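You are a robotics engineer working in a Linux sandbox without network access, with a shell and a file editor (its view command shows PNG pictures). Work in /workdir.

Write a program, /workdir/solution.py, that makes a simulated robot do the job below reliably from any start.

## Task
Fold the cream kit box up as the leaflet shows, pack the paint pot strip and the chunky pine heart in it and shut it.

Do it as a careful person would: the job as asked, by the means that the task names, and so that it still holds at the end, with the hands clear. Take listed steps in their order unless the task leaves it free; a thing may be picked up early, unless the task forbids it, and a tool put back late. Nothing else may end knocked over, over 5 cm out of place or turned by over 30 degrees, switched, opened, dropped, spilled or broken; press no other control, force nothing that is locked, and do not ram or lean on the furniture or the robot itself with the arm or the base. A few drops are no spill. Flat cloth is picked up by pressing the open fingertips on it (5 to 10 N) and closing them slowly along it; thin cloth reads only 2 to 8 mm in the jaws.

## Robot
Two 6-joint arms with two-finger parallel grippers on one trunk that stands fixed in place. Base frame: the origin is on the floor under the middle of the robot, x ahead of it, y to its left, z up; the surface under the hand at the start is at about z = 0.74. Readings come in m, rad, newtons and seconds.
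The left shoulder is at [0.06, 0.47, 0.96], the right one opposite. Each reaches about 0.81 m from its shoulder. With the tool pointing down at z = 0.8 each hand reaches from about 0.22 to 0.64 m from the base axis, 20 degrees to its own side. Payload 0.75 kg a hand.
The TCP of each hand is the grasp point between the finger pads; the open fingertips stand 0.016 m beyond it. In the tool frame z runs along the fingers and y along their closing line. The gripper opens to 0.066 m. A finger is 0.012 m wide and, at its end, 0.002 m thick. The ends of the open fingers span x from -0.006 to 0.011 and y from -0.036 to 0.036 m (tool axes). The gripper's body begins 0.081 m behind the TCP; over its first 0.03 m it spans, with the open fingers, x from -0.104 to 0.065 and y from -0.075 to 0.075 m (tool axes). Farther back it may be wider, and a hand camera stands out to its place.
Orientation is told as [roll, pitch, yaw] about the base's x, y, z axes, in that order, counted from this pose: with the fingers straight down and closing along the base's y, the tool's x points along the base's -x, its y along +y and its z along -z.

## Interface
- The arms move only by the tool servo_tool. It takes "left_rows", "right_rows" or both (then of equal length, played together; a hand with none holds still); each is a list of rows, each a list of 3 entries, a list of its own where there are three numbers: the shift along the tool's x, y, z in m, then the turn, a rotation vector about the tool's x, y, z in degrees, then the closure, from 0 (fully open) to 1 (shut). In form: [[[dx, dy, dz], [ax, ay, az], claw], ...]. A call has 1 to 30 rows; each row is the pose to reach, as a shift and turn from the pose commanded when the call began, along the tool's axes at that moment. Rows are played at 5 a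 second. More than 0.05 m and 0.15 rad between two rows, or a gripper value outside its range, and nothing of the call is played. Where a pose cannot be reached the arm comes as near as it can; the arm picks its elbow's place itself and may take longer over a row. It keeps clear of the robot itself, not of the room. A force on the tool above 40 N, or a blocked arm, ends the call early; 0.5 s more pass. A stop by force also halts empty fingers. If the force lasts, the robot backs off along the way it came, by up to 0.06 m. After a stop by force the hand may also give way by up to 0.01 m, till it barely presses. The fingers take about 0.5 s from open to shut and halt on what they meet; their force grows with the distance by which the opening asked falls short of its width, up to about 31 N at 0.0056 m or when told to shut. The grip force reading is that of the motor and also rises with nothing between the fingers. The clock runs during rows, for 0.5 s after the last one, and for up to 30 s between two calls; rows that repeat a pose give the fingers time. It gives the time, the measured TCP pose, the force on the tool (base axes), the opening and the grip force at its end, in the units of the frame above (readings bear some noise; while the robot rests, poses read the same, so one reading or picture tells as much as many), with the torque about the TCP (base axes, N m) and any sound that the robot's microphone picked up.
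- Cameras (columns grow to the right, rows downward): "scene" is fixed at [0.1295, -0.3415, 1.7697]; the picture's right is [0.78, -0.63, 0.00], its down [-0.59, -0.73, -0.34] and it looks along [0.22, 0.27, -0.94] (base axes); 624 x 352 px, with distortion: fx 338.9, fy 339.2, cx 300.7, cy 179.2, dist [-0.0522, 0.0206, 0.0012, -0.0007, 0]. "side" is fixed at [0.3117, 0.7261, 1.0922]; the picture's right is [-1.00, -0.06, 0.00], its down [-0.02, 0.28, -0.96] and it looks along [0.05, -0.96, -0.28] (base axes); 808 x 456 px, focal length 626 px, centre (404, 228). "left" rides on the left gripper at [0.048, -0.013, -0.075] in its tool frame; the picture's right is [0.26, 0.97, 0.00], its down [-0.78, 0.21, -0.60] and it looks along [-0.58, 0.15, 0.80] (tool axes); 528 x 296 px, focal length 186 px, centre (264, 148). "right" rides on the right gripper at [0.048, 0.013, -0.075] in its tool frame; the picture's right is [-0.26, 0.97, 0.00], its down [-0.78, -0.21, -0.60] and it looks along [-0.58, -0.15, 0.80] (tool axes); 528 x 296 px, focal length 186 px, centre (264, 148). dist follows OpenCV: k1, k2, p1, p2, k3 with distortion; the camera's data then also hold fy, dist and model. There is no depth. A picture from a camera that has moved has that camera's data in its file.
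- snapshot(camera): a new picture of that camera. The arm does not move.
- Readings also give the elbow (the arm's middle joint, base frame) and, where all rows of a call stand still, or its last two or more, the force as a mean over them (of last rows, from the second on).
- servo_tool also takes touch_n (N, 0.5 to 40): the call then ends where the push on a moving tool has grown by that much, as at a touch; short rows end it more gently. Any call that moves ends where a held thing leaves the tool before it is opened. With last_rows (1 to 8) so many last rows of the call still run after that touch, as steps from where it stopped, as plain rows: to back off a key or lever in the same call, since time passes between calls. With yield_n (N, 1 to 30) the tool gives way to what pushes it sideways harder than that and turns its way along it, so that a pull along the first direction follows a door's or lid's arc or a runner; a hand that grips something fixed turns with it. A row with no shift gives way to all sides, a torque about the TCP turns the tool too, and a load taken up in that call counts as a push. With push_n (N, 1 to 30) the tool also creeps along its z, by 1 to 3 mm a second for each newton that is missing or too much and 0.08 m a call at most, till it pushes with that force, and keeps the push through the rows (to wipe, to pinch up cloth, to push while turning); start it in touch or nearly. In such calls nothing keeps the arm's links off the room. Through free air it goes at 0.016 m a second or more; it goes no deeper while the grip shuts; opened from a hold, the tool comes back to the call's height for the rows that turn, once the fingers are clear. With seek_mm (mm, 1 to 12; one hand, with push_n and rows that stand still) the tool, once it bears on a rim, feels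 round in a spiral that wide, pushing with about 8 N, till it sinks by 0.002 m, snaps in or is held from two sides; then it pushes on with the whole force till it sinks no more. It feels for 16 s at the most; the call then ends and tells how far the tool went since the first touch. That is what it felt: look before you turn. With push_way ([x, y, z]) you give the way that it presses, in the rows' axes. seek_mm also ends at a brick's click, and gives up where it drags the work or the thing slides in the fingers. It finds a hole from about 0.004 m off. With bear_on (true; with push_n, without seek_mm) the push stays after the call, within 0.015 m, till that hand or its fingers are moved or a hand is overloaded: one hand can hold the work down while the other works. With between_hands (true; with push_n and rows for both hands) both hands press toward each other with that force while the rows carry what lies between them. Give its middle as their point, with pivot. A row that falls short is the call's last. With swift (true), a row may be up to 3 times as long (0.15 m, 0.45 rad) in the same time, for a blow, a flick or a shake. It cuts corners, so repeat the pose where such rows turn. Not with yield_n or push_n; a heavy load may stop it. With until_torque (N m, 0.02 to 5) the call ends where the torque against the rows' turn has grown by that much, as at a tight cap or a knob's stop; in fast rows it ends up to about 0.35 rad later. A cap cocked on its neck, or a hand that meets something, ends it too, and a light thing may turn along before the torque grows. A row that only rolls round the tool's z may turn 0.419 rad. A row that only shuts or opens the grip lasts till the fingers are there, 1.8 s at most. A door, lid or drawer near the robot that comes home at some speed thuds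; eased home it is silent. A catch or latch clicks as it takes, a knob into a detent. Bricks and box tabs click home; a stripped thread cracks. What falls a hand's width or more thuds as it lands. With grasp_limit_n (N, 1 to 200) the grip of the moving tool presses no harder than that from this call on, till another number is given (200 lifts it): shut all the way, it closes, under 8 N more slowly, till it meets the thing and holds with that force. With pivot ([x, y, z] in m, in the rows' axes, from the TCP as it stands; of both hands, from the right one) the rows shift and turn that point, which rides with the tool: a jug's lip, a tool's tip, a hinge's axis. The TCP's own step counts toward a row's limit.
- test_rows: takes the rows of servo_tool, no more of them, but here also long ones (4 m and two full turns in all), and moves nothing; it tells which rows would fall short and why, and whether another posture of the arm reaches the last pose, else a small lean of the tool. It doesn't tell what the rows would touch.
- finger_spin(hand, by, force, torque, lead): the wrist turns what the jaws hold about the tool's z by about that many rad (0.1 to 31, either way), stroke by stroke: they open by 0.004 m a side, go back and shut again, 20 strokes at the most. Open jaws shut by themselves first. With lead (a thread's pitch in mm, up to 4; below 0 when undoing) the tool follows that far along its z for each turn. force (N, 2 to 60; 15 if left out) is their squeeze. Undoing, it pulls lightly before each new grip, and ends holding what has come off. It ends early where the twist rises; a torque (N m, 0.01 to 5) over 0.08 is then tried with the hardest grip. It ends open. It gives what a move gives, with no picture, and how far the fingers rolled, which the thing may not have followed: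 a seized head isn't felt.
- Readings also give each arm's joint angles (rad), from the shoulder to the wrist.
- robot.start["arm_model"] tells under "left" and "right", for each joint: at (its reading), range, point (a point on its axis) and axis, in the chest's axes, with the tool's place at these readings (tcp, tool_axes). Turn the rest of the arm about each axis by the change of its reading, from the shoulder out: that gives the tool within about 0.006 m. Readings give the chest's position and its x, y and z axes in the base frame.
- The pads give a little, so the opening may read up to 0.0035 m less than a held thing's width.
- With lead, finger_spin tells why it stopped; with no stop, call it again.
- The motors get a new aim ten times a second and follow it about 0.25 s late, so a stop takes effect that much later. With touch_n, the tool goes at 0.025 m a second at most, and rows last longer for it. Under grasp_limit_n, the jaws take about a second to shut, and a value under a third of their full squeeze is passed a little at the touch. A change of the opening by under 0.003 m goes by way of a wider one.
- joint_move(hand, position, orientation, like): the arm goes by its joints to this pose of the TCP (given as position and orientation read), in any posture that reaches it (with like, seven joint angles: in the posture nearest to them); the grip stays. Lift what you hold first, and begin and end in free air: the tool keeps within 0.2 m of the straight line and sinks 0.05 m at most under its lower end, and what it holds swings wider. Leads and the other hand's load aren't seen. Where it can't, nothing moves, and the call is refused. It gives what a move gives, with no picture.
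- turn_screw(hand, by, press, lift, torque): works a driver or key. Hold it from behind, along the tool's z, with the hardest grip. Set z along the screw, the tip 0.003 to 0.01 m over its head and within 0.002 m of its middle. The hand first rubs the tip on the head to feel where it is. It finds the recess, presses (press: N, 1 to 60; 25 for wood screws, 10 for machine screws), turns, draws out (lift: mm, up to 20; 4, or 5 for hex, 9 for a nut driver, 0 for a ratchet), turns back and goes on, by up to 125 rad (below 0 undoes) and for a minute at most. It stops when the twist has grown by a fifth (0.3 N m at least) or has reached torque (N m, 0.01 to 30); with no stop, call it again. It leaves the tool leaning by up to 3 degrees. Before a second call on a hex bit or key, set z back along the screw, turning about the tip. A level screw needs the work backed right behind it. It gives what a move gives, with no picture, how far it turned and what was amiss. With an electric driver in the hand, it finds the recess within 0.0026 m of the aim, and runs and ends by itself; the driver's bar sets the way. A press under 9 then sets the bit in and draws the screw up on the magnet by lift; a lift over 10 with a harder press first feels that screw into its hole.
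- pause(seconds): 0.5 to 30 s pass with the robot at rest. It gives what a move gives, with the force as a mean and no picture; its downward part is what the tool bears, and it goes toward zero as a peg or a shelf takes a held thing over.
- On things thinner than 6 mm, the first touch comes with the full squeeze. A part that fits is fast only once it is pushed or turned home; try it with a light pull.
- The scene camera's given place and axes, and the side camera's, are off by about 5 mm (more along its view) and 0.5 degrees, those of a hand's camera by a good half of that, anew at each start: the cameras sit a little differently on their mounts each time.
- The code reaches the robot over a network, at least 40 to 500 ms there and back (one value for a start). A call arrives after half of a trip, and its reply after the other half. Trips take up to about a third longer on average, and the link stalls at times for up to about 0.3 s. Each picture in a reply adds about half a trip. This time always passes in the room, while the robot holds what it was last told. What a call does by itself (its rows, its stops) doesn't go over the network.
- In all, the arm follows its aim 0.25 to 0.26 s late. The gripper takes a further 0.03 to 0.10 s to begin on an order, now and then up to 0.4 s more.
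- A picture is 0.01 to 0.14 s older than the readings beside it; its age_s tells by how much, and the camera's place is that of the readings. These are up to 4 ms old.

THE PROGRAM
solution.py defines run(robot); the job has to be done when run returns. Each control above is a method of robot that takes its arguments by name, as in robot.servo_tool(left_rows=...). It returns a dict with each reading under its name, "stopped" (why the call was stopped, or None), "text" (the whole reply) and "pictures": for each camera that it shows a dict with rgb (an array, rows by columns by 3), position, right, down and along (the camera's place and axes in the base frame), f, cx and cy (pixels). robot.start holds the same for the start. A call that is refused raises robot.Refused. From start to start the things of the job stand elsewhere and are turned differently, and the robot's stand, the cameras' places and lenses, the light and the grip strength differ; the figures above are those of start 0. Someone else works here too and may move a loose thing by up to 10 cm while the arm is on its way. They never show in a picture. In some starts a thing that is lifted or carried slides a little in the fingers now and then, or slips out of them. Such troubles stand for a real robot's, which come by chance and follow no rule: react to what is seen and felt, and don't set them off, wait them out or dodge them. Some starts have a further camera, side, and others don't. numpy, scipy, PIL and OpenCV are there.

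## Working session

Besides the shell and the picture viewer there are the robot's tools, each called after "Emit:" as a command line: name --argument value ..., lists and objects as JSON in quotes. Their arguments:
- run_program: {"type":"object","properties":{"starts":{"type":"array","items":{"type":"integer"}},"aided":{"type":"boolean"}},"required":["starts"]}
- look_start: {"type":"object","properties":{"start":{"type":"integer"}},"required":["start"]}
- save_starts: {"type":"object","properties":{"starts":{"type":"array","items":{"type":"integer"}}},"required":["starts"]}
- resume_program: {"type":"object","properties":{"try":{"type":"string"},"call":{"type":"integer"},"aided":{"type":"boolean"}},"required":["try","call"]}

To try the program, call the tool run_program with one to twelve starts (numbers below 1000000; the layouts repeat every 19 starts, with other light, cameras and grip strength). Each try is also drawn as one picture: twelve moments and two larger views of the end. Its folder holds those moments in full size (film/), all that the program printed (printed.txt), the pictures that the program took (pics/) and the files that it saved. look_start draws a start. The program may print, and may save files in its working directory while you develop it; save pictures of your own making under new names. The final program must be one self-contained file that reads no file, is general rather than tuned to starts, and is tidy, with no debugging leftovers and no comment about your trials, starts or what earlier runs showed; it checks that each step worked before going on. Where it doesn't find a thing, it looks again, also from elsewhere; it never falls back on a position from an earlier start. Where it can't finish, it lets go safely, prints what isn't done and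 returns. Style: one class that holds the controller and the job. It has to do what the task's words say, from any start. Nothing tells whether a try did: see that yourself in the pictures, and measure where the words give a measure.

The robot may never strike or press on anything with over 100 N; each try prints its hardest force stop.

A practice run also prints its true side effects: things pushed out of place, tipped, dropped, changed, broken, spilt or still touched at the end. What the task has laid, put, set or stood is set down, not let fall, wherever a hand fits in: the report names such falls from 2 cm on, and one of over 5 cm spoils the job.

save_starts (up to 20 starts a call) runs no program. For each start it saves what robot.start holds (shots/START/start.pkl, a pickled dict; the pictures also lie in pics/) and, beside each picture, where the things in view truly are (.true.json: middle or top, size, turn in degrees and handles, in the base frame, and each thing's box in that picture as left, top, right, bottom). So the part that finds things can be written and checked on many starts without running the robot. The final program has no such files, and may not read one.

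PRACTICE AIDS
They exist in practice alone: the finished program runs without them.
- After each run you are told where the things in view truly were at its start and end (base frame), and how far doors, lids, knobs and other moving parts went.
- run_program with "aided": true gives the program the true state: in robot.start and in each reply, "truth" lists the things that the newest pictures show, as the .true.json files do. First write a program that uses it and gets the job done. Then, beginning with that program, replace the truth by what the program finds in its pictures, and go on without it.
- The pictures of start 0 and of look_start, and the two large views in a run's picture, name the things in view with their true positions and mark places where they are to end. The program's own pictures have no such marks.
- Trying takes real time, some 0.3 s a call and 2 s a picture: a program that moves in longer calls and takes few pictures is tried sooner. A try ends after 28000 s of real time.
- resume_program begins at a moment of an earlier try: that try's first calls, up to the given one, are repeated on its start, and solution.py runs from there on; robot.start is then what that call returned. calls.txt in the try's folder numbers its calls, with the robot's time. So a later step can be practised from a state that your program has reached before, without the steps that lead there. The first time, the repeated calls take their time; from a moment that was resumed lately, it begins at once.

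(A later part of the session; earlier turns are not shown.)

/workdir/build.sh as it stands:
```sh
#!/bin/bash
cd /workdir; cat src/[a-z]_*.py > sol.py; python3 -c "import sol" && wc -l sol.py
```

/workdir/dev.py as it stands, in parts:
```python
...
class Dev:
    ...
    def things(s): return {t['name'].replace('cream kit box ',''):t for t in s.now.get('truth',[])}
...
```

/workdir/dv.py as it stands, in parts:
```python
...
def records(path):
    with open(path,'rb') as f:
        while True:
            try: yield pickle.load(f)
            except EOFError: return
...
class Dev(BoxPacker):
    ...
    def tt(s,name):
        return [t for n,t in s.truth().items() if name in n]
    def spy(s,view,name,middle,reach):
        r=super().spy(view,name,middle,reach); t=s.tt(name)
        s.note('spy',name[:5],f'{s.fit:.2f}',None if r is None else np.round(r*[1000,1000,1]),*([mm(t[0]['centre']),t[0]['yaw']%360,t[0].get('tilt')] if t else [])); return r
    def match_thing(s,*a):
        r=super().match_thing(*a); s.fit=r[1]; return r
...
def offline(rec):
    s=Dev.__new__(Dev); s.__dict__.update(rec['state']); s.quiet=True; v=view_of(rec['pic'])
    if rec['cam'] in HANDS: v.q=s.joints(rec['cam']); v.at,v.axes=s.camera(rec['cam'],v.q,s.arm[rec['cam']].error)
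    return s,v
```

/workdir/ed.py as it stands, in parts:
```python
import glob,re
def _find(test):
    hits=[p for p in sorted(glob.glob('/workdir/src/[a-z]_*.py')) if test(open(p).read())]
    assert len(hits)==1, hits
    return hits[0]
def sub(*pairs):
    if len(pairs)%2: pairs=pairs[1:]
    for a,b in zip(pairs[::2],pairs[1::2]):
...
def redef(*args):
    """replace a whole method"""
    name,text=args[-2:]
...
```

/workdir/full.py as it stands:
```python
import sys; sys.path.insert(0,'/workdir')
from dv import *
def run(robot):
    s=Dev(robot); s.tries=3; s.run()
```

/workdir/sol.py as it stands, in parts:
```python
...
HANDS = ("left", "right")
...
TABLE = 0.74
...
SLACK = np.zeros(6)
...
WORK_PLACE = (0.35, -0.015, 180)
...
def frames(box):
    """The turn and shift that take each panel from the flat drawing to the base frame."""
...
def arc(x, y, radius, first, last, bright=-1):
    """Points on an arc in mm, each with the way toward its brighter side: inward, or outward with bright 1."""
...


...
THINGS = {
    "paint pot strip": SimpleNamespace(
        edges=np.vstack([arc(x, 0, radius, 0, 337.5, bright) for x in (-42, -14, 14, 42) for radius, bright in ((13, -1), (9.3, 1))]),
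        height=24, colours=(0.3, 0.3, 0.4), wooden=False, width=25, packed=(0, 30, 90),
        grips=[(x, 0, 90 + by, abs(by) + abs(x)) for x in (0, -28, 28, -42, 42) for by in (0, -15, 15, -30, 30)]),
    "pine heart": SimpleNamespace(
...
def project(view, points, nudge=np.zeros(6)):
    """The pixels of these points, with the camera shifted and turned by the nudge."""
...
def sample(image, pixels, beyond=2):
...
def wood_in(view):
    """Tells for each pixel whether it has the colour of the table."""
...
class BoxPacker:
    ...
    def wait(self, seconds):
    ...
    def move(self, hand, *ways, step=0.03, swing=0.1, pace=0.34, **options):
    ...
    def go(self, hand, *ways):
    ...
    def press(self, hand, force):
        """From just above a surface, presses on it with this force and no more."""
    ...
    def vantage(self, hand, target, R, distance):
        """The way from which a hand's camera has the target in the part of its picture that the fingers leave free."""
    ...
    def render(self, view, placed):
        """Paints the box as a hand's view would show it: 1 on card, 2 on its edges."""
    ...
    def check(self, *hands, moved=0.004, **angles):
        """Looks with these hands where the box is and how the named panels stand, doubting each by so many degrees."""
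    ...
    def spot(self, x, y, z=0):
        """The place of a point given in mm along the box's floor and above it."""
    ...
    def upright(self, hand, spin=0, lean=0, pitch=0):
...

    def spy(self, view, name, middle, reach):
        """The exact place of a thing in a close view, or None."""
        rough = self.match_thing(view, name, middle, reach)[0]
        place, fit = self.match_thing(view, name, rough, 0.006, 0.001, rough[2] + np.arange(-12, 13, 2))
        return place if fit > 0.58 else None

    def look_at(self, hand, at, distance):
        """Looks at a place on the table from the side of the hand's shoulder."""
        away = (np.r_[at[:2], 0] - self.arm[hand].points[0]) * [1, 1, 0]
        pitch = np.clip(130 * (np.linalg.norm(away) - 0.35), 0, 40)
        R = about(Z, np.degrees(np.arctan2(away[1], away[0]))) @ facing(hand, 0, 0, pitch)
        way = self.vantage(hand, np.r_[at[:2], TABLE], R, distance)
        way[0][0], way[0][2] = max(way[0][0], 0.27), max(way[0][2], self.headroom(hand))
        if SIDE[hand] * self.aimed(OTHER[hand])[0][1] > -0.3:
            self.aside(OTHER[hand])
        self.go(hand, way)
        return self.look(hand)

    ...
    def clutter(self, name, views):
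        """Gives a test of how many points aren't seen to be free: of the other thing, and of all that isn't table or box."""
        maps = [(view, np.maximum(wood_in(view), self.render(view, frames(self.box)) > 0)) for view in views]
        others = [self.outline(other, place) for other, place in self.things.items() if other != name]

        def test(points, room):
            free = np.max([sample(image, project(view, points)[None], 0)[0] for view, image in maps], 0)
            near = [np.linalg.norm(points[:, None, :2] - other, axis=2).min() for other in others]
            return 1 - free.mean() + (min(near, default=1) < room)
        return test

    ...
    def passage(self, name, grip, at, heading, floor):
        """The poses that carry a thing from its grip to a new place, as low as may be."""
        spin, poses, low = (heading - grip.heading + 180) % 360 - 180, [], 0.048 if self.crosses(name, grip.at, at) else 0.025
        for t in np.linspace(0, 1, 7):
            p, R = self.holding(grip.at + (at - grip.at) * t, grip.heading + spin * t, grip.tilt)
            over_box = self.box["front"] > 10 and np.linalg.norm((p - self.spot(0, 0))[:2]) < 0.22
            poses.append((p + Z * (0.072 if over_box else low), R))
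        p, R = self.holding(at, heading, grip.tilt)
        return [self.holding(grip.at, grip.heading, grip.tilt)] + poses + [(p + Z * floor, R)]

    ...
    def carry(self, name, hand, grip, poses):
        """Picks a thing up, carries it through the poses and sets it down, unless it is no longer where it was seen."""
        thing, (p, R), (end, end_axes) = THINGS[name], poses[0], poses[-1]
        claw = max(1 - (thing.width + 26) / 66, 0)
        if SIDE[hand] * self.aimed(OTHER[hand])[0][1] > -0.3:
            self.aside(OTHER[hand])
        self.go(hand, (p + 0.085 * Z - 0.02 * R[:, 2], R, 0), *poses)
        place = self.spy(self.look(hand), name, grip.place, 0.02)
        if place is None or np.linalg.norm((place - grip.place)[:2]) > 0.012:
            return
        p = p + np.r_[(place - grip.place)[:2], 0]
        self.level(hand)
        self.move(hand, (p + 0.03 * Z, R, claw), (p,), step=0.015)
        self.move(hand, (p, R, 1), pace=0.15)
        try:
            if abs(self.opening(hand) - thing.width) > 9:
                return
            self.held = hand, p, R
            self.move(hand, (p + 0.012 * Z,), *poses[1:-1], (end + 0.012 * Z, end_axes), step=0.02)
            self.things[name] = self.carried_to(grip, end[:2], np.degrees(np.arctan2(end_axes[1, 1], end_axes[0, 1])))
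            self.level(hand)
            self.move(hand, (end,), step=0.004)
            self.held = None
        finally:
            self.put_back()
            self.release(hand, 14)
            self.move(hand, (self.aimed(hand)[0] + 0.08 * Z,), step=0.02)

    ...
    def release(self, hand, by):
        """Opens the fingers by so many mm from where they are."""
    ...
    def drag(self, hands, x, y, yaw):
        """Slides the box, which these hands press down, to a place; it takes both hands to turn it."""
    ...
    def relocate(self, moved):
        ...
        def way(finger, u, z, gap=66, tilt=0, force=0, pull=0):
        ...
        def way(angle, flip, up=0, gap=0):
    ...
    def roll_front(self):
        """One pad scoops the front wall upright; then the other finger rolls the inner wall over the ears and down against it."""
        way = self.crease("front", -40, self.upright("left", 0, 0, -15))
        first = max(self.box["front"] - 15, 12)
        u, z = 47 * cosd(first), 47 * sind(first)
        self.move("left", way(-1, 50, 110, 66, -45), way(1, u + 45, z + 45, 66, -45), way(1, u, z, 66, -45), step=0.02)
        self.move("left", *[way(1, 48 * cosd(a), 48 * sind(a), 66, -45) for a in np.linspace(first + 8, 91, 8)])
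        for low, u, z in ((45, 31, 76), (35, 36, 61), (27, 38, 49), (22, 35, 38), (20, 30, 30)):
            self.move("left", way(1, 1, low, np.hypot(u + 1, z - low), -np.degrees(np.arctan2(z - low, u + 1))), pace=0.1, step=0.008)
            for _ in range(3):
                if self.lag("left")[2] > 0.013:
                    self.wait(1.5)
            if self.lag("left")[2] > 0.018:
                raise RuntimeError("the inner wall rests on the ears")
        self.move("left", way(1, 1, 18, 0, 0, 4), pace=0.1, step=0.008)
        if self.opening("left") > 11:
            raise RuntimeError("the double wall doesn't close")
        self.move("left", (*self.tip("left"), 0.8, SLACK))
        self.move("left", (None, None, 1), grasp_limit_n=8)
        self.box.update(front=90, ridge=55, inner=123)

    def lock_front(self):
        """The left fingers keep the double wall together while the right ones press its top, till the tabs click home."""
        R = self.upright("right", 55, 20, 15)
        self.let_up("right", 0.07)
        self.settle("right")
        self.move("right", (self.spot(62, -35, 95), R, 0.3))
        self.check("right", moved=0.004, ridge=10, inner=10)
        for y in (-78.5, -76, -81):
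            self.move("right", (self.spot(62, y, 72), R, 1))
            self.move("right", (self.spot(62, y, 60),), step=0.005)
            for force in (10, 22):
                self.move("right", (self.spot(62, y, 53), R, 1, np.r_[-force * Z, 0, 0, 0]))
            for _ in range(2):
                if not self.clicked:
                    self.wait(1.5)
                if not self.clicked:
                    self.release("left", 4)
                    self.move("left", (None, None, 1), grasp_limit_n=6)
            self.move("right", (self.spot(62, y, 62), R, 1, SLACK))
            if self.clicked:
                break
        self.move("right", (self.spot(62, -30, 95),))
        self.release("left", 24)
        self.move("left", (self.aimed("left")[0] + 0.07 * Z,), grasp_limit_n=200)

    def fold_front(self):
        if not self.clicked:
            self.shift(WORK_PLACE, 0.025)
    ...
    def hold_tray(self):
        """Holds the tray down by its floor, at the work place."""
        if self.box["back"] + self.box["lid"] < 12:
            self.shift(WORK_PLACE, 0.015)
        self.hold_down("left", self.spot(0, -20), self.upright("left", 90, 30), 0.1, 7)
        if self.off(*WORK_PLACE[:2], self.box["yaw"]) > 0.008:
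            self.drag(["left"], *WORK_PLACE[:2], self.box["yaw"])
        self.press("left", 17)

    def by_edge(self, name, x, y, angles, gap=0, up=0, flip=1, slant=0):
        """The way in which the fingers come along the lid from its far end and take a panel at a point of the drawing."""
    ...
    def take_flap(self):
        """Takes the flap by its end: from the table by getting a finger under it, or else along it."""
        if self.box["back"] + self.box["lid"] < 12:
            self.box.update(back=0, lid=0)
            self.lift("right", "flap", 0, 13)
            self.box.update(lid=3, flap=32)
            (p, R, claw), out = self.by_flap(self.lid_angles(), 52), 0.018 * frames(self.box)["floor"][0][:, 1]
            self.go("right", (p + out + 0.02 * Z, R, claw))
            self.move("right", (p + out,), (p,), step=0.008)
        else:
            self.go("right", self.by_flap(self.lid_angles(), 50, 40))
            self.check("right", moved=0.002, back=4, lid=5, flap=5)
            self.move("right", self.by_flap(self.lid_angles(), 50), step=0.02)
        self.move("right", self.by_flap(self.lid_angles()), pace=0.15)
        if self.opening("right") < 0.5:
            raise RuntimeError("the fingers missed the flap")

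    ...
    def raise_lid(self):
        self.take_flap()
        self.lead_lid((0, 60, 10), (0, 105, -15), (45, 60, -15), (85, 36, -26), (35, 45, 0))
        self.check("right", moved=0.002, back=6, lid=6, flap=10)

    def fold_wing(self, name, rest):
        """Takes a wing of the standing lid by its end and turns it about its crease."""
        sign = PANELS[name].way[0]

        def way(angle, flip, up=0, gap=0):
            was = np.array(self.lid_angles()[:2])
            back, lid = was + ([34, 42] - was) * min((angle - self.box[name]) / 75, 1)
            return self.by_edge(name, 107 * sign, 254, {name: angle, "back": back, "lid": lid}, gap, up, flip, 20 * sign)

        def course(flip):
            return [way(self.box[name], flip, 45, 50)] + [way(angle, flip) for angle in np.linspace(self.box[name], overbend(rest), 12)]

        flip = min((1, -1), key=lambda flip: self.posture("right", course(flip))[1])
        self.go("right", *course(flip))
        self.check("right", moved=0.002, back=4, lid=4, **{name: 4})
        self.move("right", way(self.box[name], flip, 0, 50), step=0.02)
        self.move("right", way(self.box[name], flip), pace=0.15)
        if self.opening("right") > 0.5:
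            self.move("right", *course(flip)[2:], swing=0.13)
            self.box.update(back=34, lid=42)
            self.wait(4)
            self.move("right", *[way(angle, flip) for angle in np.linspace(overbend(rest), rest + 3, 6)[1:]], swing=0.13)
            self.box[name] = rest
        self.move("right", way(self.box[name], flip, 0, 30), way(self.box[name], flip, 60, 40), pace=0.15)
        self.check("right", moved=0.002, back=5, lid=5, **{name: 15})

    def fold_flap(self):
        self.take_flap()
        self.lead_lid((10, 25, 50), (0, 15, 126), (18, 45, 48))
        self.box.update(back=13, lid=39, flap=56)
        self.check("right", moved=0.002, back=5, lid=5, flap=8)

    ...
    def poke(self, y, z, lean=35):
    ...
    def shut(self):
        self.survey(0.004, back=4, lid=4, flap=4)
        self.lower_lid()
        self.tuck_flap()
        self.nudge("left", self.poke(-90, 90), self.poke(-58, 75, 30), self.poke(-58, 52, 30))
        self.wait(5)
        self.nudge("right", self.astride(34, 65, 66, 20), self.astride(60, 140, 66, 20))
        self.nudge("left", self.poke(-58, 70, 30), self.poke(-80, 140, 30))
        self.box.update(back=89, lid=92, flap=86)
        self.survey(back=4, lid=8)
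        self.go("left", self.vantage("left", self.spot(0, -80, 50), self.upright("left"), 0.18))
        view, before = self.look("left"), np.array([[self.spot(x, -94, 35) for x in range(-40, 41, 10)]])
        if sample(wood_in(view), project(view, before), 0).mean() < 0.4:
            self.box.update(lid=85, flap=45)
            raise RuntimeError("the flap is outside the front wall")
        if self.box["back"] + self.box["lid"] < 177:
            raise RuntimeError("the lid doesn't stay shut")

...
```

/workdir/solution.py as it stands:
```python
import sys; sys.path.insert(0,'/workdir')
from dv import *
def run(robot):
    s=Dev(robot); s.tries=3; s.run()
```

```bash
cd /workdir; cat > t1.py <<'E'
from ed import *
# A hover along the tool's axis
sub("self.go(hand, (p + 0.085 * Z - 0.02 * R[:, 2], R, 0), *poses)","self.go(hand, (p + 0.02 * Z - 0.09 * R[:, 2], R, 0), *poses)")
# B, C
redef('spy','''    def spy(self, view, name, middle, reach):
        """The exact place of a thing in a close view, or None. It stands on table or card, unlike the leaflet's drawings."""
        rough = self.match_thing(view, name, middle, reach)[0]
        place, fit = self.match_thing(view, name, rough, 0.006, 0.001, rough[2] + np.arange(-12, 13, 2))
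        around = np.c_[place[:2] + arc(0, 0, 0.05, 0, 337.5)[:, :2], np.full(16, TABLE)]
        bare = sample(self.bare_in(view), project(view, around)[None], 0).mean()
        expected = name in self.things and np.linalg.norm((place - self.things[name])[:2]) < 0.025
        return place if fit > (0.5 if expected else 0.6) and bare > 0.3 else None

    def bare_in(self, view):
        """Tells for each pixel whether it shows the table or the box."""
        return np.maximum(wood_in(view), self.render(view, frames(self.box)) > 0)

    def by_tray(self, at, within):
        return self.box["front"] > 10 and np.linalg.norm(at[:2] - self.spot(0, 0)[:2]) < within
''')
sub("maps = [(view, np.maximum(wood_in(view), self.render(view, frames(self.box)) > 0)) for view in views]","maps = [(view, self.bare_in(view)) for view in views]")
sub('''            over_box = self.box["front"] > 10 and np.linalg.norm((p - self.spot(0, 0))[:2]) < 0.22
            poses.append((p + Z * (0.072 if over_box else low), R))''','''            poses.append((p + Z * (0.072 if self.by_tray(p, 0.22) else low), R))''')
sub('''"""Looks at a place on the table from the side of the hand's shoulder."""''','''"""Looks at a place on the table from the side of the hand's shoulder, or into the tray from above."""''')
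sub('''        way = self.vantage(hand, np.r_[at[:2], TABLE], R, distance)
''','''        way = self.vantage(hand, np.r_[at[:2], TABLE], self.upright(hand) if self.by_tray(at, 0.1) else R, distance)
''')
# D
sub("for a in np.linspace(first + 8, 91, 8)])","for a in np.linspace(first + 8, 94, 8)])")
sub('''            self.move("left", way(1, 1, low, np.hypot(u + 1, z - low), -np.degrees(np.arctan2(z - low, u + 1))), pace=0.1, step=0.008)''',
    '''            self.move("left", way(1, -2, low, np.hypot(u, z - low), -np.degrees(np.arctan2(z - low, u))), pace=0.1, step=0.008)''')
sub("((45, 31, 76), (35, 36, 61), (27, 38, 49), (22, 35, 38), (20, 30, 30))","((45, 32, 76), (35, 37, 61), (27, 39, 49), (22, 35, 38), (20, 30, 30))")
# E
sub('''                    self.move("left", (None, None, 1), grasp_limit_n=6)
            self.move("right", (self.spot(62, y, 62), R, 1, SLACK))
            if self.clicked:
                break
        self.move("right", (self.spot(62, -30, 95),))
        self.release("left", 24)
''','''                    self.move("left", (None, None, 1), grasp_limit_n=6)
            if self.clicked:
                self.release("left", 6)
                self.wait(3)
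            self.move("right", (self.spot(62, y, 62), R, 1, SLACK))
            if self.clicked:
                break
        self.move("right", (self.spot(62, -30, 95),))
        self.release("left", 24)
''')
# F
sub('''            self.drag(["left"], *WORK_PLACE[:2], self.box["yaw"])
        self.press("left", 17)
''','''            self.drag(["left"], *WORK_PLACE[:2], self.box["yaw"])
        self.press("left", 17)
        self.relocate(0.008)
''')
sub('''(85, 36, -26), (35, 45, 0))
        self.check("right", moved=0.002, back=6, lid=6, flap=10)''','''(85, 36, -26), (35, 45, 0))
        self.box.update(back=30, lid=45)
        self.check("right", moved=0.001, back=3, lid=4, flap=8)''')
sub('''self.check("right", moved=0.002, back=4, lid=4, **{name: 4})''','''self.check("right", moved=0.001, back=2, lid=3, **{name: 4})''')
sub('''        self.check("right", moved=0.002, back=5, lid=5, **{name: 15})''','''        self.box.update(back=29, lid=42)
        self.check("right", moved=0.001, back=2, lid=3, **{name: 10})''')
sub('''self.check("right", moved=0.002, back=4, lid=5, flap=5)''','''self.check("right", moved=0.001, back=3, lid=4, flap=5)''')
sub('''        self.box.update(back=13, lid=39, flap=56)
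        self.check("right", moved=0.002, back=5, lid=5, flap=8)''','''        self.box.update(back=12, lid=37, flap=58)
        self.check("right", moved=0.001, back=3, lid=4, flap=8)''')
# G
sub("self.poke(-58, 75, 30), self.poke(-58, 52, 30))","self.poke(-58, 75, 30), self.poke(-58, 56, 30))")
E
python3 t1.py && ./build.sh; cat > t2.py <<'E'
from dv import *
import glob
# replay all spies offline with the new test
for d in sorted(glob.glob('runs/092_*')):
    out=[]
    for r in records(d+'/pics.pkl'):
        if r['cam'] in HANDS and ('find' in r['where'] and 'blank' not in r['where'] or 'carry' in r['where']):
            s,v=offline(r)
            for name in THINGS:
                t=s.tt(name)
                if not t: continue
                c=np.array(t[0]['centre'])
                around=np.c_[c[:2]+arc(0,0,0.05,0,337.5)[:,:2],np.full(16,TABLE)]
                px=project(v,c)
                if 180<px[0]<350 and 30<px[1]<130: out.append(f"{name[:2]}{sample(s.bare_in(v),project(v,around)[None],0).mean():.1f}")
    print(d[-7:],' '.join(out))
r=[x for x in records('runs/092_start33/pics.pkl') if x['call']==553][0]; s,v=offline(r)
print(sample(s.bare_in(v),project(v,np.c_[np.array([.641,-.018])+arc(0,0,0.05,0,337.5)[:,:2],np.full(16,TABLE)])[None],0).mean())
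E
python3 t2.py
```

```text
1550 sol.py
start19 pa0.8 pi1.0 pi1.0 pi1.0 pi1.0 pa0.8 pa0.9 pa0.9 pa0.9 pa0.8 pi0.9 pa1.0 pi1.0 pi1.0 pa1.0 pi1.0 pa1.0 pi1.0 pi1.0 pa1.0 pi0.8 pa1.0 pi1.0
start21 pa0.8 pi1.0 pa0.8 pi1.0 pi0.7 pi1.0 pa0.8 pi0.9 pa0.8 pa1.0 pi1.0 pi1.0 pa1.0 pi1.0
start22 pa0.8 pi1.0 pa0.8 pa0.9 pa0.6 pi1.0 pi1.0 pi1.0 pi1.0 pi1.0 pi1.0 pa0.6 pi1.0 pa0.6 pi1.0 pi1.0 pi1.0 pi1.0 pi1.0 pi1.0 pa0.6 pi1.0 pa0.6 pi1.0 pi1.0 pi1.0 pi1.0 pi1.0 pi1.0
start24 pa0.9 pi1.0 pa0.9 pa0.8 pa0.8 pi1.0 pi0.8 pi1.0 pa0.8 pa0.8 pa1.0 pi1.0 pi0.9 pa1.0 pi1.0 pa1.0 pi1.0 pi1.0 pa1.0 pi1.0 pa1.0 pi0.8 pa1.0 pi1.0 pi1.0 pa1.0 pi1.0
start26 pa0.6 pi1.0 pi1.0 pi0.9 pi1.0 pa0.6 pa0.8 pi0.7 pa0.9 pa0.8 pa0.9 pa0.9 pi0.8 pa1.0 pi1.0 pi1.0 pa1.0 pi1.0
start28 pa0.9 pi0.9 pa0.9 pa0.8 pi0.9 pa0.9 pi1.0 pa1.0 pa0.9 pi0.7 pa1.0 pi1.0 pi1.0 pa1.0 pi1.0
start30 pa0.9 pi1.0 pa0.8 pa0.9 pa0.9 pi1.0 pi1.0 pi1.0 pa0.9 pa0.9 pi1.0 pa1.0 pi1.0 pi1.0 pa1.0 pi1.0
start33 pa0.7 pi1.0 pi1.0 pi0.9 pi1.0 pa0.7 pa0.8 pa0.8 pi0.8 pa0.8 pi0.8 pa0.9 pi1.0 pa1.0 pi1.0 pi0.9 pa1.0 pi1.0 pa1.0 pi1.0 pi1.0 pi0.8 pa1.0 pi1.0 pa1.0 pi0.8 pa1.0 pi1.0 pi1.0 pa1.0 pi0.8 pa1.0 pi1.0
0.375
```

```bash
cd /workdir; cat > t1.py <<'E'
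from ed import *
sub("and bare > 0.3 else","and bare > 0.45 else")
E
python3 t1.py && ./build.sh; cat > sm.sh <<'E'
#!/bin/bash
# sm.sh run : troubles and end state of each start
for d in runs/$1_*; do echo "## ${d#runs/} $(tail -2 $d/printed.txt | cut -c1-160) $(grep '== DONE' $d/log.txt | grep -v lambda | tail -1 | sed -E 's/ (R|L)[sfb]=[0-9]+//g; s/== DONE //')"; grep -E "FAILED|CRASH|TROUBLE|REFUSED" $d/log.txt | sed -E "s/'//g" | cut -c1-240; done
E
chmod +x sm.sh; cp full.py solution.py
```

```text
1550 sol.py
```

Emit:
run_program --starts '[53,54,55,56,41,39,42,44,48,50]' --aided true

```text
start 53: the program ran to its end; ended at 1150 s after 619 calls; force stops 0; side effects: none; picture: runs/093_start53/film.png
truly, at the start (base frame, m): cream kit box middle [0.281, -0.241, 0.741], turned -171.0 degrees; paint pot strip middle [0.313, 0.148, 0.752], turned 0.0 degrees; cream kit box inside top [0.282, -0.242, 0.742], turned -171.0 degrees; chunky pine heart middle [0.329, 0.07, 0.75], turned -41.0 degrees; cream kit box left back ear middle [0.399, -0.33, 0.741], turned to 0.0 degrees (shut 90.0, open 0.0); cream kit box back wall middle [0.298, -0.347, 0.741], turned to -0.0 degrees (shut 90.0, open 0.0); cream kit box left lid wing middle [0.406, -0.437, 0.741], turned to 0.0 degrees (shut 90.0, open 0.0); cream kit box left side middle [0.383, -0.225, 0.741], turned to -0.0 degrees (shut 90.0, open 0.0); cream kit box lid middle [0.314, -0.448, 0.741], turned to 0.0 degrees (shut 90.0, open 0.0); kit box leaflet middle [0.62, -0.227, 0.873], turned -89.0 degrees; cream kit box right back ear middle [0.197, -0.362, 0.741], turned to 0.0 degrees (shut 90.0, open 0.0); cream kit box right lid wing middle [0.223, -0.466, 0.741], turned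 to 0.0 degrees (shut 90.0, open 0.0); cream kit box inner wall middle [0.256, -0.078, 0.741], turned to -0.0 degrees (shut 90.0, open 0.0); cream kit box left front ear middle [0.366, -0.119, 0.741], turned to -0.0 degrees (shut 90.0, open 0.0); cream kit box lid flap middle [0.33, -0.545, 0.741], turned to 0.0 degrees (shut 90.0, open 0.0); cream kit box right side middle [0.18, -0.257, 0.741], turned to -0.0 degrees (shut 90.0, open 0.0)
truly, at the end (base frame, m): cream kit box middle [0.351, -0.022, 0.741], turned 180.0 degrees; paint pot strip middle [0.347, -0.05, 0.754], turned 179.0 degrees; cream kit box inside top [0.351, -0.023, 0.742], turned 180.0 degrees; chunky pine heart middle [0.356, 0.007, 0.752], turned 46.0 degrees; blue sock middle [0.549, 0.34, 0.744], its own corners (two of the hem, then the upper outer ends) [[0.408, 0.377, 0.745], [0.541, 0.274, 0.745], [0.701, 0.347, 0.746], [0.674, 0.397, 0.747]], the middle of its top edge [0.521, 0.345, 0.741], 100% lying open; cream kit box back wall middle [0.35, -0.104, 0.768], turned to 87.7 degrees (shut 90.0, open 0.0); blue sock middle [0.549, 0.245, 0.744], its own corners (two of the hem, then the upper outer ends) [[0.408, 0.282, 0.745], [0.541, 0.179, 0.745], [0.701, 0.252, 0.746], [0.674, 0.302, 0.747]], the middle of its top edge [0.521, 0.25, 0.741], 100% lying open; cream kit box left back ear middle [0.398, -0.1, 0.768], turned to 89.5 degrees (shut 90.0, open 0.0); cream kit box wall top middle [0.352, 0.056, 0.794], turned to 92.4 degrees (shut 90.0, open 0.0); kit box leaflet middle [0.62, -0.227, 0.873], turned -89.0 degrees; cream kit box front wall middle [0.352, 0.059, 0.768], turned to 89.5 degrees (shut 90.0, open 0.0); cream kit box inner wall middle [0.352, 0.053, 0.768],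 turned to 86.8 degrees (shut 90.0, open 0.0); cream kit box lid flap middle [0.351, 0.049, 0.77], turned to 86.6 degrees (shut 90.0, open 0.0); cream kit box left front ear middle [0.399, 0.056, 0.768], turned to 89.6 degrees (shut 90.0, open 0.0); cream kit box lid middle [0.351, -0.028, 0.793], turned to 93.2 degrees (shut 90.0, open 0.0); cream kit box right lid wing middle [0.278, -0.024, 0.772], turned to 88.9 degrees (shut 90.0, open 0.0)
truly, parts that move: cream kit box left back ear turns from 90 (shut) to 0 (open) degrees: 0 at the start, -24.5 to 165 on the way, 89.5 at the end; cream kit box back wall turns from 90 (shut) to 0 (open) degrees: -0 at the start, -3.8 to 87.7 on the way, 87.7 at the end; cream kit box left lid wing turns from 90 (shut) to 0 (open) degrees: 0 at the start, 0 to 156 on the way, 88.8 at the end; cream kit box left side turns from 90 (shut) to 0 (open) degrees: -0 at the start, -0 to 148.9 on the way, 89.5 at the end; cream kit box lid turns from 90 (shut) to 0 (open) degrees: 0 at the start, -0.3 to 103.6 on the way, 93.2 at the end; cream kit box right back ear turns from 90 (shut) to 0 (open) degrees: 0 at the start, -30.6 to 162.9 on the way, 89.5 at the end; cream kit box right lid wing turns from 90 (shut) to 0 (open) degrees: 0 at the start, -0.8 to 155.8 on the way, 88.9 at the end; cream kit box inner wall turns from 90 (shut) to 0 (open) degrees: -0 at the start, -0.2 to 143.3 on the way, 86.8 at the end

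start 54: the program ran to its end; ended at 1204 s after 655 calls; force stops 1, the hardest at 40 N; side effects: none; picture: runs/093_start54/film.png
truly, at the start (base frame, m): cream kit box middle [0.297, -0.129, 0.741], turned 171.0 degrees; paint pot strip middle [0.574, 0.194, 0.752], turned 130.0 degrees; cream kit box inside top [0.297, -0.131, 0.742], turned 171.0 degrees; chunky pine heart middle [0.32, 0.178, 0.75], turned -36.0 degrees; cream kit box inner wall middle [0.323, 0.034, 0.741], turned to -0.0 degrees (shut 90.0, open 0.0); cream kit box wall top middle [0.318, 0.005, 0.741], turned to -0.0 degrees (shut 90.0, open 0.0); cream kit box left side middle [0.399, -0.145, 0.741], turned to -0.0 degrees (shut 90.0, open 0.0); cream kit box front wall middle [0.314, -0.024, 0.741], turned to -0.0 degrees (shut 90.0, open 0.0); cream kit box left front ear middle [0.415, -0.039, 0.741], turned to -0.0 degrees (shut 90.0, open 0.0); cream kit box back wall middle [0.281, -0.235, 0.741], turned to -0.0 degrees (shut 90.0, open 0.0); cream kit box left back ear middle [0.382, -0.25, 0.741], turned to 0.0 degrees (shut 90.0, open 0.0); cream kit box right side middle [0.196, -0.114, 0.741], turned to -0.0 degrees (shut 90.0, open 0.0); cream kit box right front ear middle [0.213, -0.008, 0.741], turned to -0.0 degrees (shut 90.0, open 0.0); cream kit box right back ear middle [0.18, -0.219, 0.741], turned to 0.0 degrees (shut 90.0, open 0.0); cream kit box lid middle [0.265, -0.336, 0.741], turned to 0.0 degrees (shut 90.0, open 0.0); cream kit box left lid wing middle [0.357, -0.354, 0.741], turned to 0.0 degrees (shut 90.0, open 0.0)
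truly, at the end (base frame, m): cream kit box middle [0.368, 0.028, 0.741], turned 179.0 degrees; paint pot strip middle [0.364, -0.008, 0.754], turned -179.0 degrees; cream kit box inside top [0.368, 0.027, 0.742], turned 179.0 degrees; chunky pine heart middle [0.356, 0.048, 0.752], turned -144.0 degrees; cream kit box right lid wing middle [0.293, -0.1, 0.853], turned to 89.3 degrees (shut 90.0, open 0.0); cream kit box lid middle [0.365, -0.12, 0.843], turned to 37.9 degrees (shut 90.0, open 0.0); cream kit box right back ear middle [0.319, -0.048, 0.768], turned to 90.5 degrees (shut 90.0, open 0.0); cream kit box lid flap middle [0.365, -0.129, 0.932], turned to 58.6 degrees (shut 90.0, open 0.0); cream kit box right side middle [0.291, 0.03, 0.768], turned to 89.6 degrees (shut 90.0, open 0.0); cream kit box back wall middle [0.366, -0.074, 0.756], turned to 34.0 degrees (shut 90.0, open 0.0); cream kit box left lid wing middle [0.437, -0.103, 0.853], turned to 90.3 degrees (shut 90.0, open 0.0); cream kit box left back ear middle [0.414, -0.05, 0.768], turned to 91.2 degrees (shut 90.0, open 0.0); cream kit box wall top middle [0.369, 0.106, 0.794], turned to 92.7 degrees (shut 90.0, open 0.0); cream kit box inner wall middle [0.369, 0.103, 0.768], turned to 86.5 degrees (shut 90.0, open 0.0); cream kit box front wall middle [0.369, 0.109, 0.768], turned to 89.5 degrees (shut 90.0, open 0.0); cream kit box left side middle [0.444, 0.027, 0.768], turned to 89.6 degrees (shut 90.0, open 0.0)
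truly, parts that move: cream kit box inner wall turns from 90 (shut) to 0 (open) degrees: -0 at the start, -0.2 to 142.4 on the way, 86.5 at the end; cream kit box wall top turns from 90 (shut) to 0 (open) degrees: -0 at the start, -0.6 to 95.6 on the way, 92.7 at the end; cream kit box left side turns from 90 (shut) to 0 (open) degrees: -0 at the start, -0 to 149.6 on the way, 89.6 at the end; cream kit box front wall turns from 90 (shut) to 0 (open) degrees: -0 at the start, -0.9 to 90.6 on the way, 89.5 at the end; cream kit box left front ear turns from 90 (shut) to 0 (open) degrees: -0 at the start, -26.4 to 160 on the way, 89.6 at the end; cream kit box back wall turns from 90 (shut) to 0 (open) degrees: -0 at the start, -5.3 to 81.9 on the way, 34 at the end; cream kit box left back ear turns from 90 (shut) to 0 (open) degrees: 0 at the start, -26.8 to 162.6 on the way, 91.2 at the end; cream kit box right side turns from 90 (shut) to 0 (open) degrees: -0 at the start, -0 to 152 on the way, 89.6 at the end

start 55: the program ran to its end; ended at 1109 s after 578 calls; force stops 0; side effects: none; picture: runs/093_start55/film.png
truly, at the start (base frame, m): cream kit box middle [0.37, -0.332, 0.741], turned -166.0 degrees; paint pot strip middle [0.339, 0.101, 0.752], turned -161.0 degrees; cream kit box inside top [0.37, -0.334, 0.742], turned -166.0 degrees; chunky pine heart middle [0.369, 0.026, 0.75], turned 178.0 degrees; cream kit box back wall middle [0.395, -0.436, 0.741], turned to -0.0 degrees (shut 90.0, open 0.0); cream kit box lid middle [0.419, -0.536, 0.741], turned to 0.0 degrees (shut 90.0, open 0.0); cream kit box right back ear middle [0.295, -0.46, 0.741], turned to 0.0 degrees (shut 90.0, open 0.0); cream kit box left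 back ear middle [0.494, -0.411, 0.741], turned to 0.0 degrees (shut 90.0, open 0.0); cream kit box inner wall middle [0.331, -0.172, 0.741], turned to -0.0 degrees (shut 90.0, open 0.0); cream kit box right lid wing middle [0.33, -0.561, 0.741], turned to 0.0 degrees (shut 90.0, open 0.0); cream kit box left lid wing middle [0.51, -0.517, 0.741], turned to 0.0 degrees (shut 90.0, open 0.0); cream kit box right side middle [0.27, -0.357, 0.741], turned to -0.0 degrees (shut 90.0, open 0.0); cream kit box left side middle [0.469, -0.308, 0.741], turned to -0.0 degrees (shut 90.0, open 0.0); cream kit box wall top middle [0.337, -0.2, 0.741], turned to -0.0 degrees (shut 90.0, open 0.0); cream kit box front wall middle [0.344, -0.228, 0.741], turned to -0.0 degrees (shut 90.0, open 0.0); cream kit box lid flap middle [0.443, -0.631, 0.741], turned to 0.0 degrees (shut 90.0, open 0.0)
truly, at the end (base frame, m): cream kit box middle [0.356, -0.018, 0.741], turned -179.0 degrees; paint pot strip middle [0.354, -0.048, 0.754], turned -179.0 degrees; cream kit box inside top [0.356, -0.02, 0.742], turned -179.0 degrees; chunky pine heart middle [0.362, 0.006, 0.752], turned 134.0 degrees; cream kit box right back ear middle [0.31, -0.097, 0.768], turned to 89.5 degrees (shut 90.0, open 0.0); cream kit box back wall middle [0.357, -0.1, 0.768], turned to 87.7 degrees (shut 90.0, open 0.0); cream kit box left back ear middle [0.405, -0.096, 0.768], turned to 89.5 degrees (shut 90.0, open 0.0); cream kit box wall top middle [0.355, 0.06, 0.794], turned to 92.5 degrees (shut 90.0, open 0.0); cream kit box front wall middle [0.355, 0.062, 0.768], turned to 89.5 degrees (shut 90.0, open 0.0); blue sock middle [0.599, 0.29, 0.744], its own corners (two of the hem, then the upper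 outer ends) [[0.458, 0.327, 0.745], [0.591, 0.224, 0.745], [0.751, 0.297, 0.746], [0.724, 0.347, 0.747]], the middle of its top edge [0.571, 0.295, 0.741], 100% lying open; cream kit box inner wall middle [0.355, 0.056, 0.768], turned to 86.7 degrees (shut 90.0, open 0.0); cream kit box lid flap middle [0.355, 0.052, 0.769], turned to 86.6 degrees (shut 90.0, open 0.0); cream kit box left front ear middle [0.402, 0.06, 0.768], turned to 89.6 degrees (shut 90.0, open 0.0); cream kit box lid middle [0.356, -0.025, 0.792], turned to 93.2 degrees (shut 90.0, open 0.0); kit box leaflet middle [0.681, -0.234, 0.873], turned -85.0 degrees; cream kit box right lid wing middle [0.284, -0.022, 0.772], turned to 88.8 degrees (shut 90.0, open 0.0)
truly, parts that move: cream kit box back wall turns from 90 (shut) to 0 (open) degrees: -0 at the start, -3.9 to 88.3 on the way, 87.7 at the end; cream kit box lid turns from 90 (shut) to 0 (open) degrees: 0 at the start, -0.4 to 103.9 on the way, 93.2 at the end; cream kit box right back ear turns from 90 (shut) to 0 (open) degrees: 0 at the start, -27.7 to 162.1 on the way, 89.5 at the end; cream kit box left back ear turns from 90 (shut) to 0 (open) degrees: 0 at the start, -29.6 to 163.3 on the way, 89.5 at the end; cream kit box inner wall turns from 90 (shut) to 0 (open) degrees: -0 at the start, -0.1 to 146.8 on the way, 86.7 at the end; cream kit box right lid wing turns from 90 (shut) to 0 (open) degrees: 0 at the start, -0.1 to 155.6 on the way, 88.8 at the end; cream kit box left lid wing turns from 90 (shut) to 0 (open) degrees: 0 at the start, 0 to 155.9 on the way, 89 at the end; cream kit box right side turns from 90 (shut) to 0 (open) degrees: -0 at the start, -0 to 148 on the way, 89.6 at the end

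start 56: the program ran to its end; ended at 963 s after 548 calls; force stops 3, the hardest at 43 N; side effects: kit box is still touched; kit box lid is still touched; picture: runs/093_start56/film.png
truly, at the start (base frame, m): cream kit box middle [0.36, -0.172, 0.741], turned 164.0 degrees; paint pot strip middle [0.356, 0.31, 0.752], turned -130.0 degrees; cream kit box inside top [0.359, -0.173, 0.742], turned 164.0 degrees; chunky pine heart middle [0.413, 0.193, 0.75], turned -155.0 degrees; cream kit box right front ear middle [0.29, -0.042, 0.741], turned to -0.0 degrees (shut 90.0, open 0.0); cream kit box right side middle [0.261, -0.145, 0.741], turned to -0.0 degrees (shut 90.0, open 0.0); cream kit box front wall middle [0.388, -0.069, 0.741], turned to -0.0 degrees (shut 90.0, open 0.0); cream kit box wall top middle [0.396, -0.041, 0.741], turned to -0.0 degrees (shut 90.0, open 0.0); cream kit box inner wall middle [0.404, -0.013, 0.741], turned to -0.0 degrees (shut 90.0, open 0.0); cream kit box right back ear middle [0.233, -0.247, 0.741], turned to 0.0 degrees (shut 90.0, open 0.0); cream kit box back wall middle [0.331, -0.275, 0.741], turned to -0.0 degrees (shut 90.0, open 0.0); cream kit box left front ear middle [0.487, -0.096, 0.741], turned to -0.0 degrees (shut 90.0, open 0.0); cream kit box left side middle [0.459, -0.2, 0.741], turned to -0.0 degrees (shut 90.0, open 0.0); blue sock middle [0.599, 0.345, 0.744], its own corners (two of the hem, then the upper outer ends) [[0.458, 0.382, 0.745], [0.591, 0.279, 0.745], [0.751, 0.352, 0.746], [0.724, 0.402, 0.747]], the middle of its top edge [0.571, 0.35, 0.741], 100% lying open; cream kit box left back ear middle [0.43, -0.302, 0.741], turned to 0.0 degrees (shut 90.0, open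 0.0); cream kit box right lid wing middle [0.213, -0.352, 0.741], turned to 0.0 degrees (shut 90.0, open 0.0)
truly, at the end (base frame, m): cream kit box middle [0.357, -0.007, 0.741], turned 178.0 degrees; paint pot strip middle [0.356, 0.31, 0.752], turned -130.0 degrees; cream kit box inside top [0.357, -0.008, 0.742], turned 178.0 degrees; chunky pine heart middle [0.408, 0.272, 0.75], turned -86.0 degrees; cream kit box lid flap middle [0.348, -0.314, 0.747], turned to 16.2 degrees (shut 90.0, open 0.0); cream kit box inner wall middle [0.359, 0.068, 0.767], turned to 85.4 degrees (shut 90.0, open 0.0); cream kit box front wall middle [0.36, 0.074, 0.768], turned to 89.5 degrees (shut 90.0, open 0.0); cream kit box wall top middle [0.36, 0.071, 0.794], turned to 93.8 degrees (shut 90.0, open 0.0); cream kit box right front ear middle [0.312, 0.072, 0.768], turned to 89.6 degrees (shut 90.0, open 0.0); cream kit box left front ear middle [0.407, 0.069, 0.768], turned to 89.6 degrees (shut 90.0, open 0.0); cream kit box right side middle [0.281, -0.005, 0.768], turned to 89.7 degrees (shut 90.0, open 0.0); cream kit box left side middle [0.434, -0.009, 0.768], turned to 89.7 degrees (shut 90.0, open 0.0); cream kit box lid middle [0.351, -0.216, 0.741], turned to -0.1 degrees (shut 90.0, open 0.0); cream kit box right back ear middle [0.307, -0.083, 0.767], turned to 90.0 degrees (shut 90.0, open 0.0); cream kit box left back ear middle [0.403, -0.085, 0.767], turned to 91.6 degrees (shut 90.0, open 0.0); cream kit box left lid wing middle [0.443, -0.223, 0.741], turned to 0.4 degrees (shut 90.0, open 0.0)
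truly, parts that move: cream kit box right front ear turns from 90 (shut) to 0 (open) degrees: -0 at the start, -27.7 to 163.1 on the way, 89.6 at the end; cream kit box right side turns from 90 (shut) to 0 (open) degrees: -0 at the start, -0 to 148.1 on the way, 89.7 at the end; cream kit box front wall turns from 90 (shut) to 0 (open) degrees: -0 at the start, -0.3 to 90.5 on the way, 89.5 at the end; cream kit box wall top turns from 90 (shut) to 0 (open) degrees: -0 at the start, -0.7 to 95.6 on the way, 93.8 at the end; cream kit box inner wall turns from 90 (shut) to 0 (open) degrees: -0 at the start, -0.1 to 148.3 on the way, 85.4 at the end; cream kit box right back ear turns from 90 (shut) to 0 (open) degrees: 0 at the start, -27.7 to 161.5 on the way, 90 at the end; cream kit box back wall turns from 90 (shut) to 0 (open) degrees: -0 at the start, -4.4 to 1.2 on the way, 0 at the end; cream kit box left front ear turns from 90 (shut) to 0 (open) degrees: -0 at the start, -35 to 159.6 on the way, 89.6 at the end

start 41: the program ran to its end; ended at 1435 s after 627 calls; force stops 0; side effects: none; picture: runs/093_start41/film.png
truly, at the start (base frame, m): cream kit box middle [0.311, -0.225, 0.741], turned 156.0 degrees; paint pot strip middle [0.315, 0.099, 0.752], turned -149.0 degrees; cream kit box inside top [0.31, -0.227, 0.742], turned 156.0 degrees; chunky pine heart middle [0.576, -0.069, 0.75], turned -84.0 degrees; cream kit box left back ear middle [0.361, -0.364, 0.741], turned to 0.0 degrees (shut 90.0, open 0.0); kit box leaflet middle [0.643, -0.439, 0.873], turned -72.0 degrees; cream kit box left side middle [0.404, -0.267, 0.741], turned to -0.0 degrees (shut 90.0, open 0.0); cream kit box left lid wing middle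 [0.309, -0.458, 0.741], turned to 0.0 degrees (shut 90.0, open 0.0); cream kit box back wall middle [0.267, -0.323, 0.741], turned to -0.0 degrees (shut 90.0, open 0.0); cream kit box left front ear middle [0.448, -0.169, 0.741], turned to -0.0 degrees (shut 90.0, open 0.0); cream kit box lid middle [0.226, -0.417, 0.741], turned to 0.0 degrees (shut 90.0, open 0.0); cream kit box right front ear middle [0.26, -0.086, 0.741], turned to -0.0 degrees (shut 90.0, open 0.0); cream kit box inner wall middle [0.377, -0.075, 0.741], turned to -0.0 degrees (shut 90.0, open 0.0); cream kit box wall top middle [0.366, -0.101, 0.741], turned to -0.0 degrees (shut 90.0, open 0.0); cream kit box front wall middle [0.354, -0.127, 0.741], turned to -0.0 degrees (shut 90.0, open 0.0); cream kit box right back ear middle [0.174, -0.281, 0.741], turned to 0.0 degrees (shut 90.0, open 0.0)
truly, at the end (base frame, m): cream kit box middle [0.349, -0.012, 0.741], turned 177.0 degrees; paint pot strip middle [0.347, -0.044, 0.754], turned 175.0 degrees; cream kit box inside top [0.349, -0.014, 0.742], turned 177.0 degrees; chunky pine heart middle [0.354, 0.01, 0.752], turned 130.0 degrees; kit box leaflet middle [0.643, -0.439, 0.873], turned -72.0 degrees; cream kit box back wall middle [0.345, -0.094, 0.768], turned to 87.7 degrees (shut 90.0, open 0.0); cream kit box right back ear middle [0.297, -0.088, 0.768], turned to 89.5 degrees (shut 90.0, open 0.0); cream kit box wall top middle [0.353, 0.066, 0.794], turned to 92.8 degrees (shut 90.0, open 0.0); cream kit box left back ear middle [0.393, -0.092, 0.768], turned to 89.5 degrees (shut 90.0, open 0.0); blue sock middle [0.549, 0.24, 0.744], its own corners (two of the hem, then the upper outer ends) [[0.408, 0.277, 0.745], [0.541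, 0.174, 0.745], [0.701, 0.247, 0.746], [0.674, 0.297, 0.747]], the middle of its top edge [0.521, 0.245, 0.741], 100% lying open; cream kit box right front ear middle [0.306, 0.068, 0.768], turned to 89.6 degrees (shut 90.0, open 0.0); cream kit box front wall middle [0.353, 0.068, 0.768], turned to 89.5 degrees (shut 90.0, open 0.0); cream kit box inner wall middle [0.353, 0.062, 0.768], turned to 86.4 degrees (shut 90.0, open 0.0); cream kit box lid flap middle [0.352, 0.058, 0.769], turned to 86.4 degrees (shut 90.0, open 0.0); cream kit box left front ear middle [0.4, 0.063, 0.768], turned to 89.6 degrees (shut 90.0, open 0.0); cream kit box lid middle [0.349, -0.019, 0.792], turned to 93.4 degrees (shut 90.0, open 0.0)
truly, parts that move: cream kit box left back ear turns from 90 (shut) to 0 (open) degrees: 0 at the start, -35.3 to 165.3 on the way, 89.5 at the end; cream kit box left side turns from 90 (shut) to 0 (open) degrees: -0 at the start, -0 to 150.1 on the way, 89.6 at the end; cream kit box left lid wing turns from 90 (shut) to 0 (open) degrees: 0 at the start, 0 to 156.4 on the way, 90.6 at the end; cream kit box back wall turns from 90 (shut) to 0 (open) degrees: -0 at the start, -2.9 to 88 on the way, 87.7 at the end; cream kit box left front ear turns from 90 (shut) to 0 (open) degrees: -0 at the start, -35.4 to 161.7 on the way, 89.6 at the end; cream kit box lid turns from 90 (shut) to 0 (open) degrees: 0 at the start, -0.4 to 104.8 on the way, 93.4 at the end; cream kit box right front ear turns from 90 (shut) to 0 (open) degrees: -0 at the start, -27.7 to 161.1 on the way, 89.6 at the end; cream kit box inner wall turns from 90 (shut) to 0 (open) degrees: -0 at the start, -0.2 to 139.4 on the way, 86.4 at the end

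start 39: the program ran to its end; ended at 1188 s after 629 calls; force stops 0; side effects: none; picture: runs/093_start39/film.png
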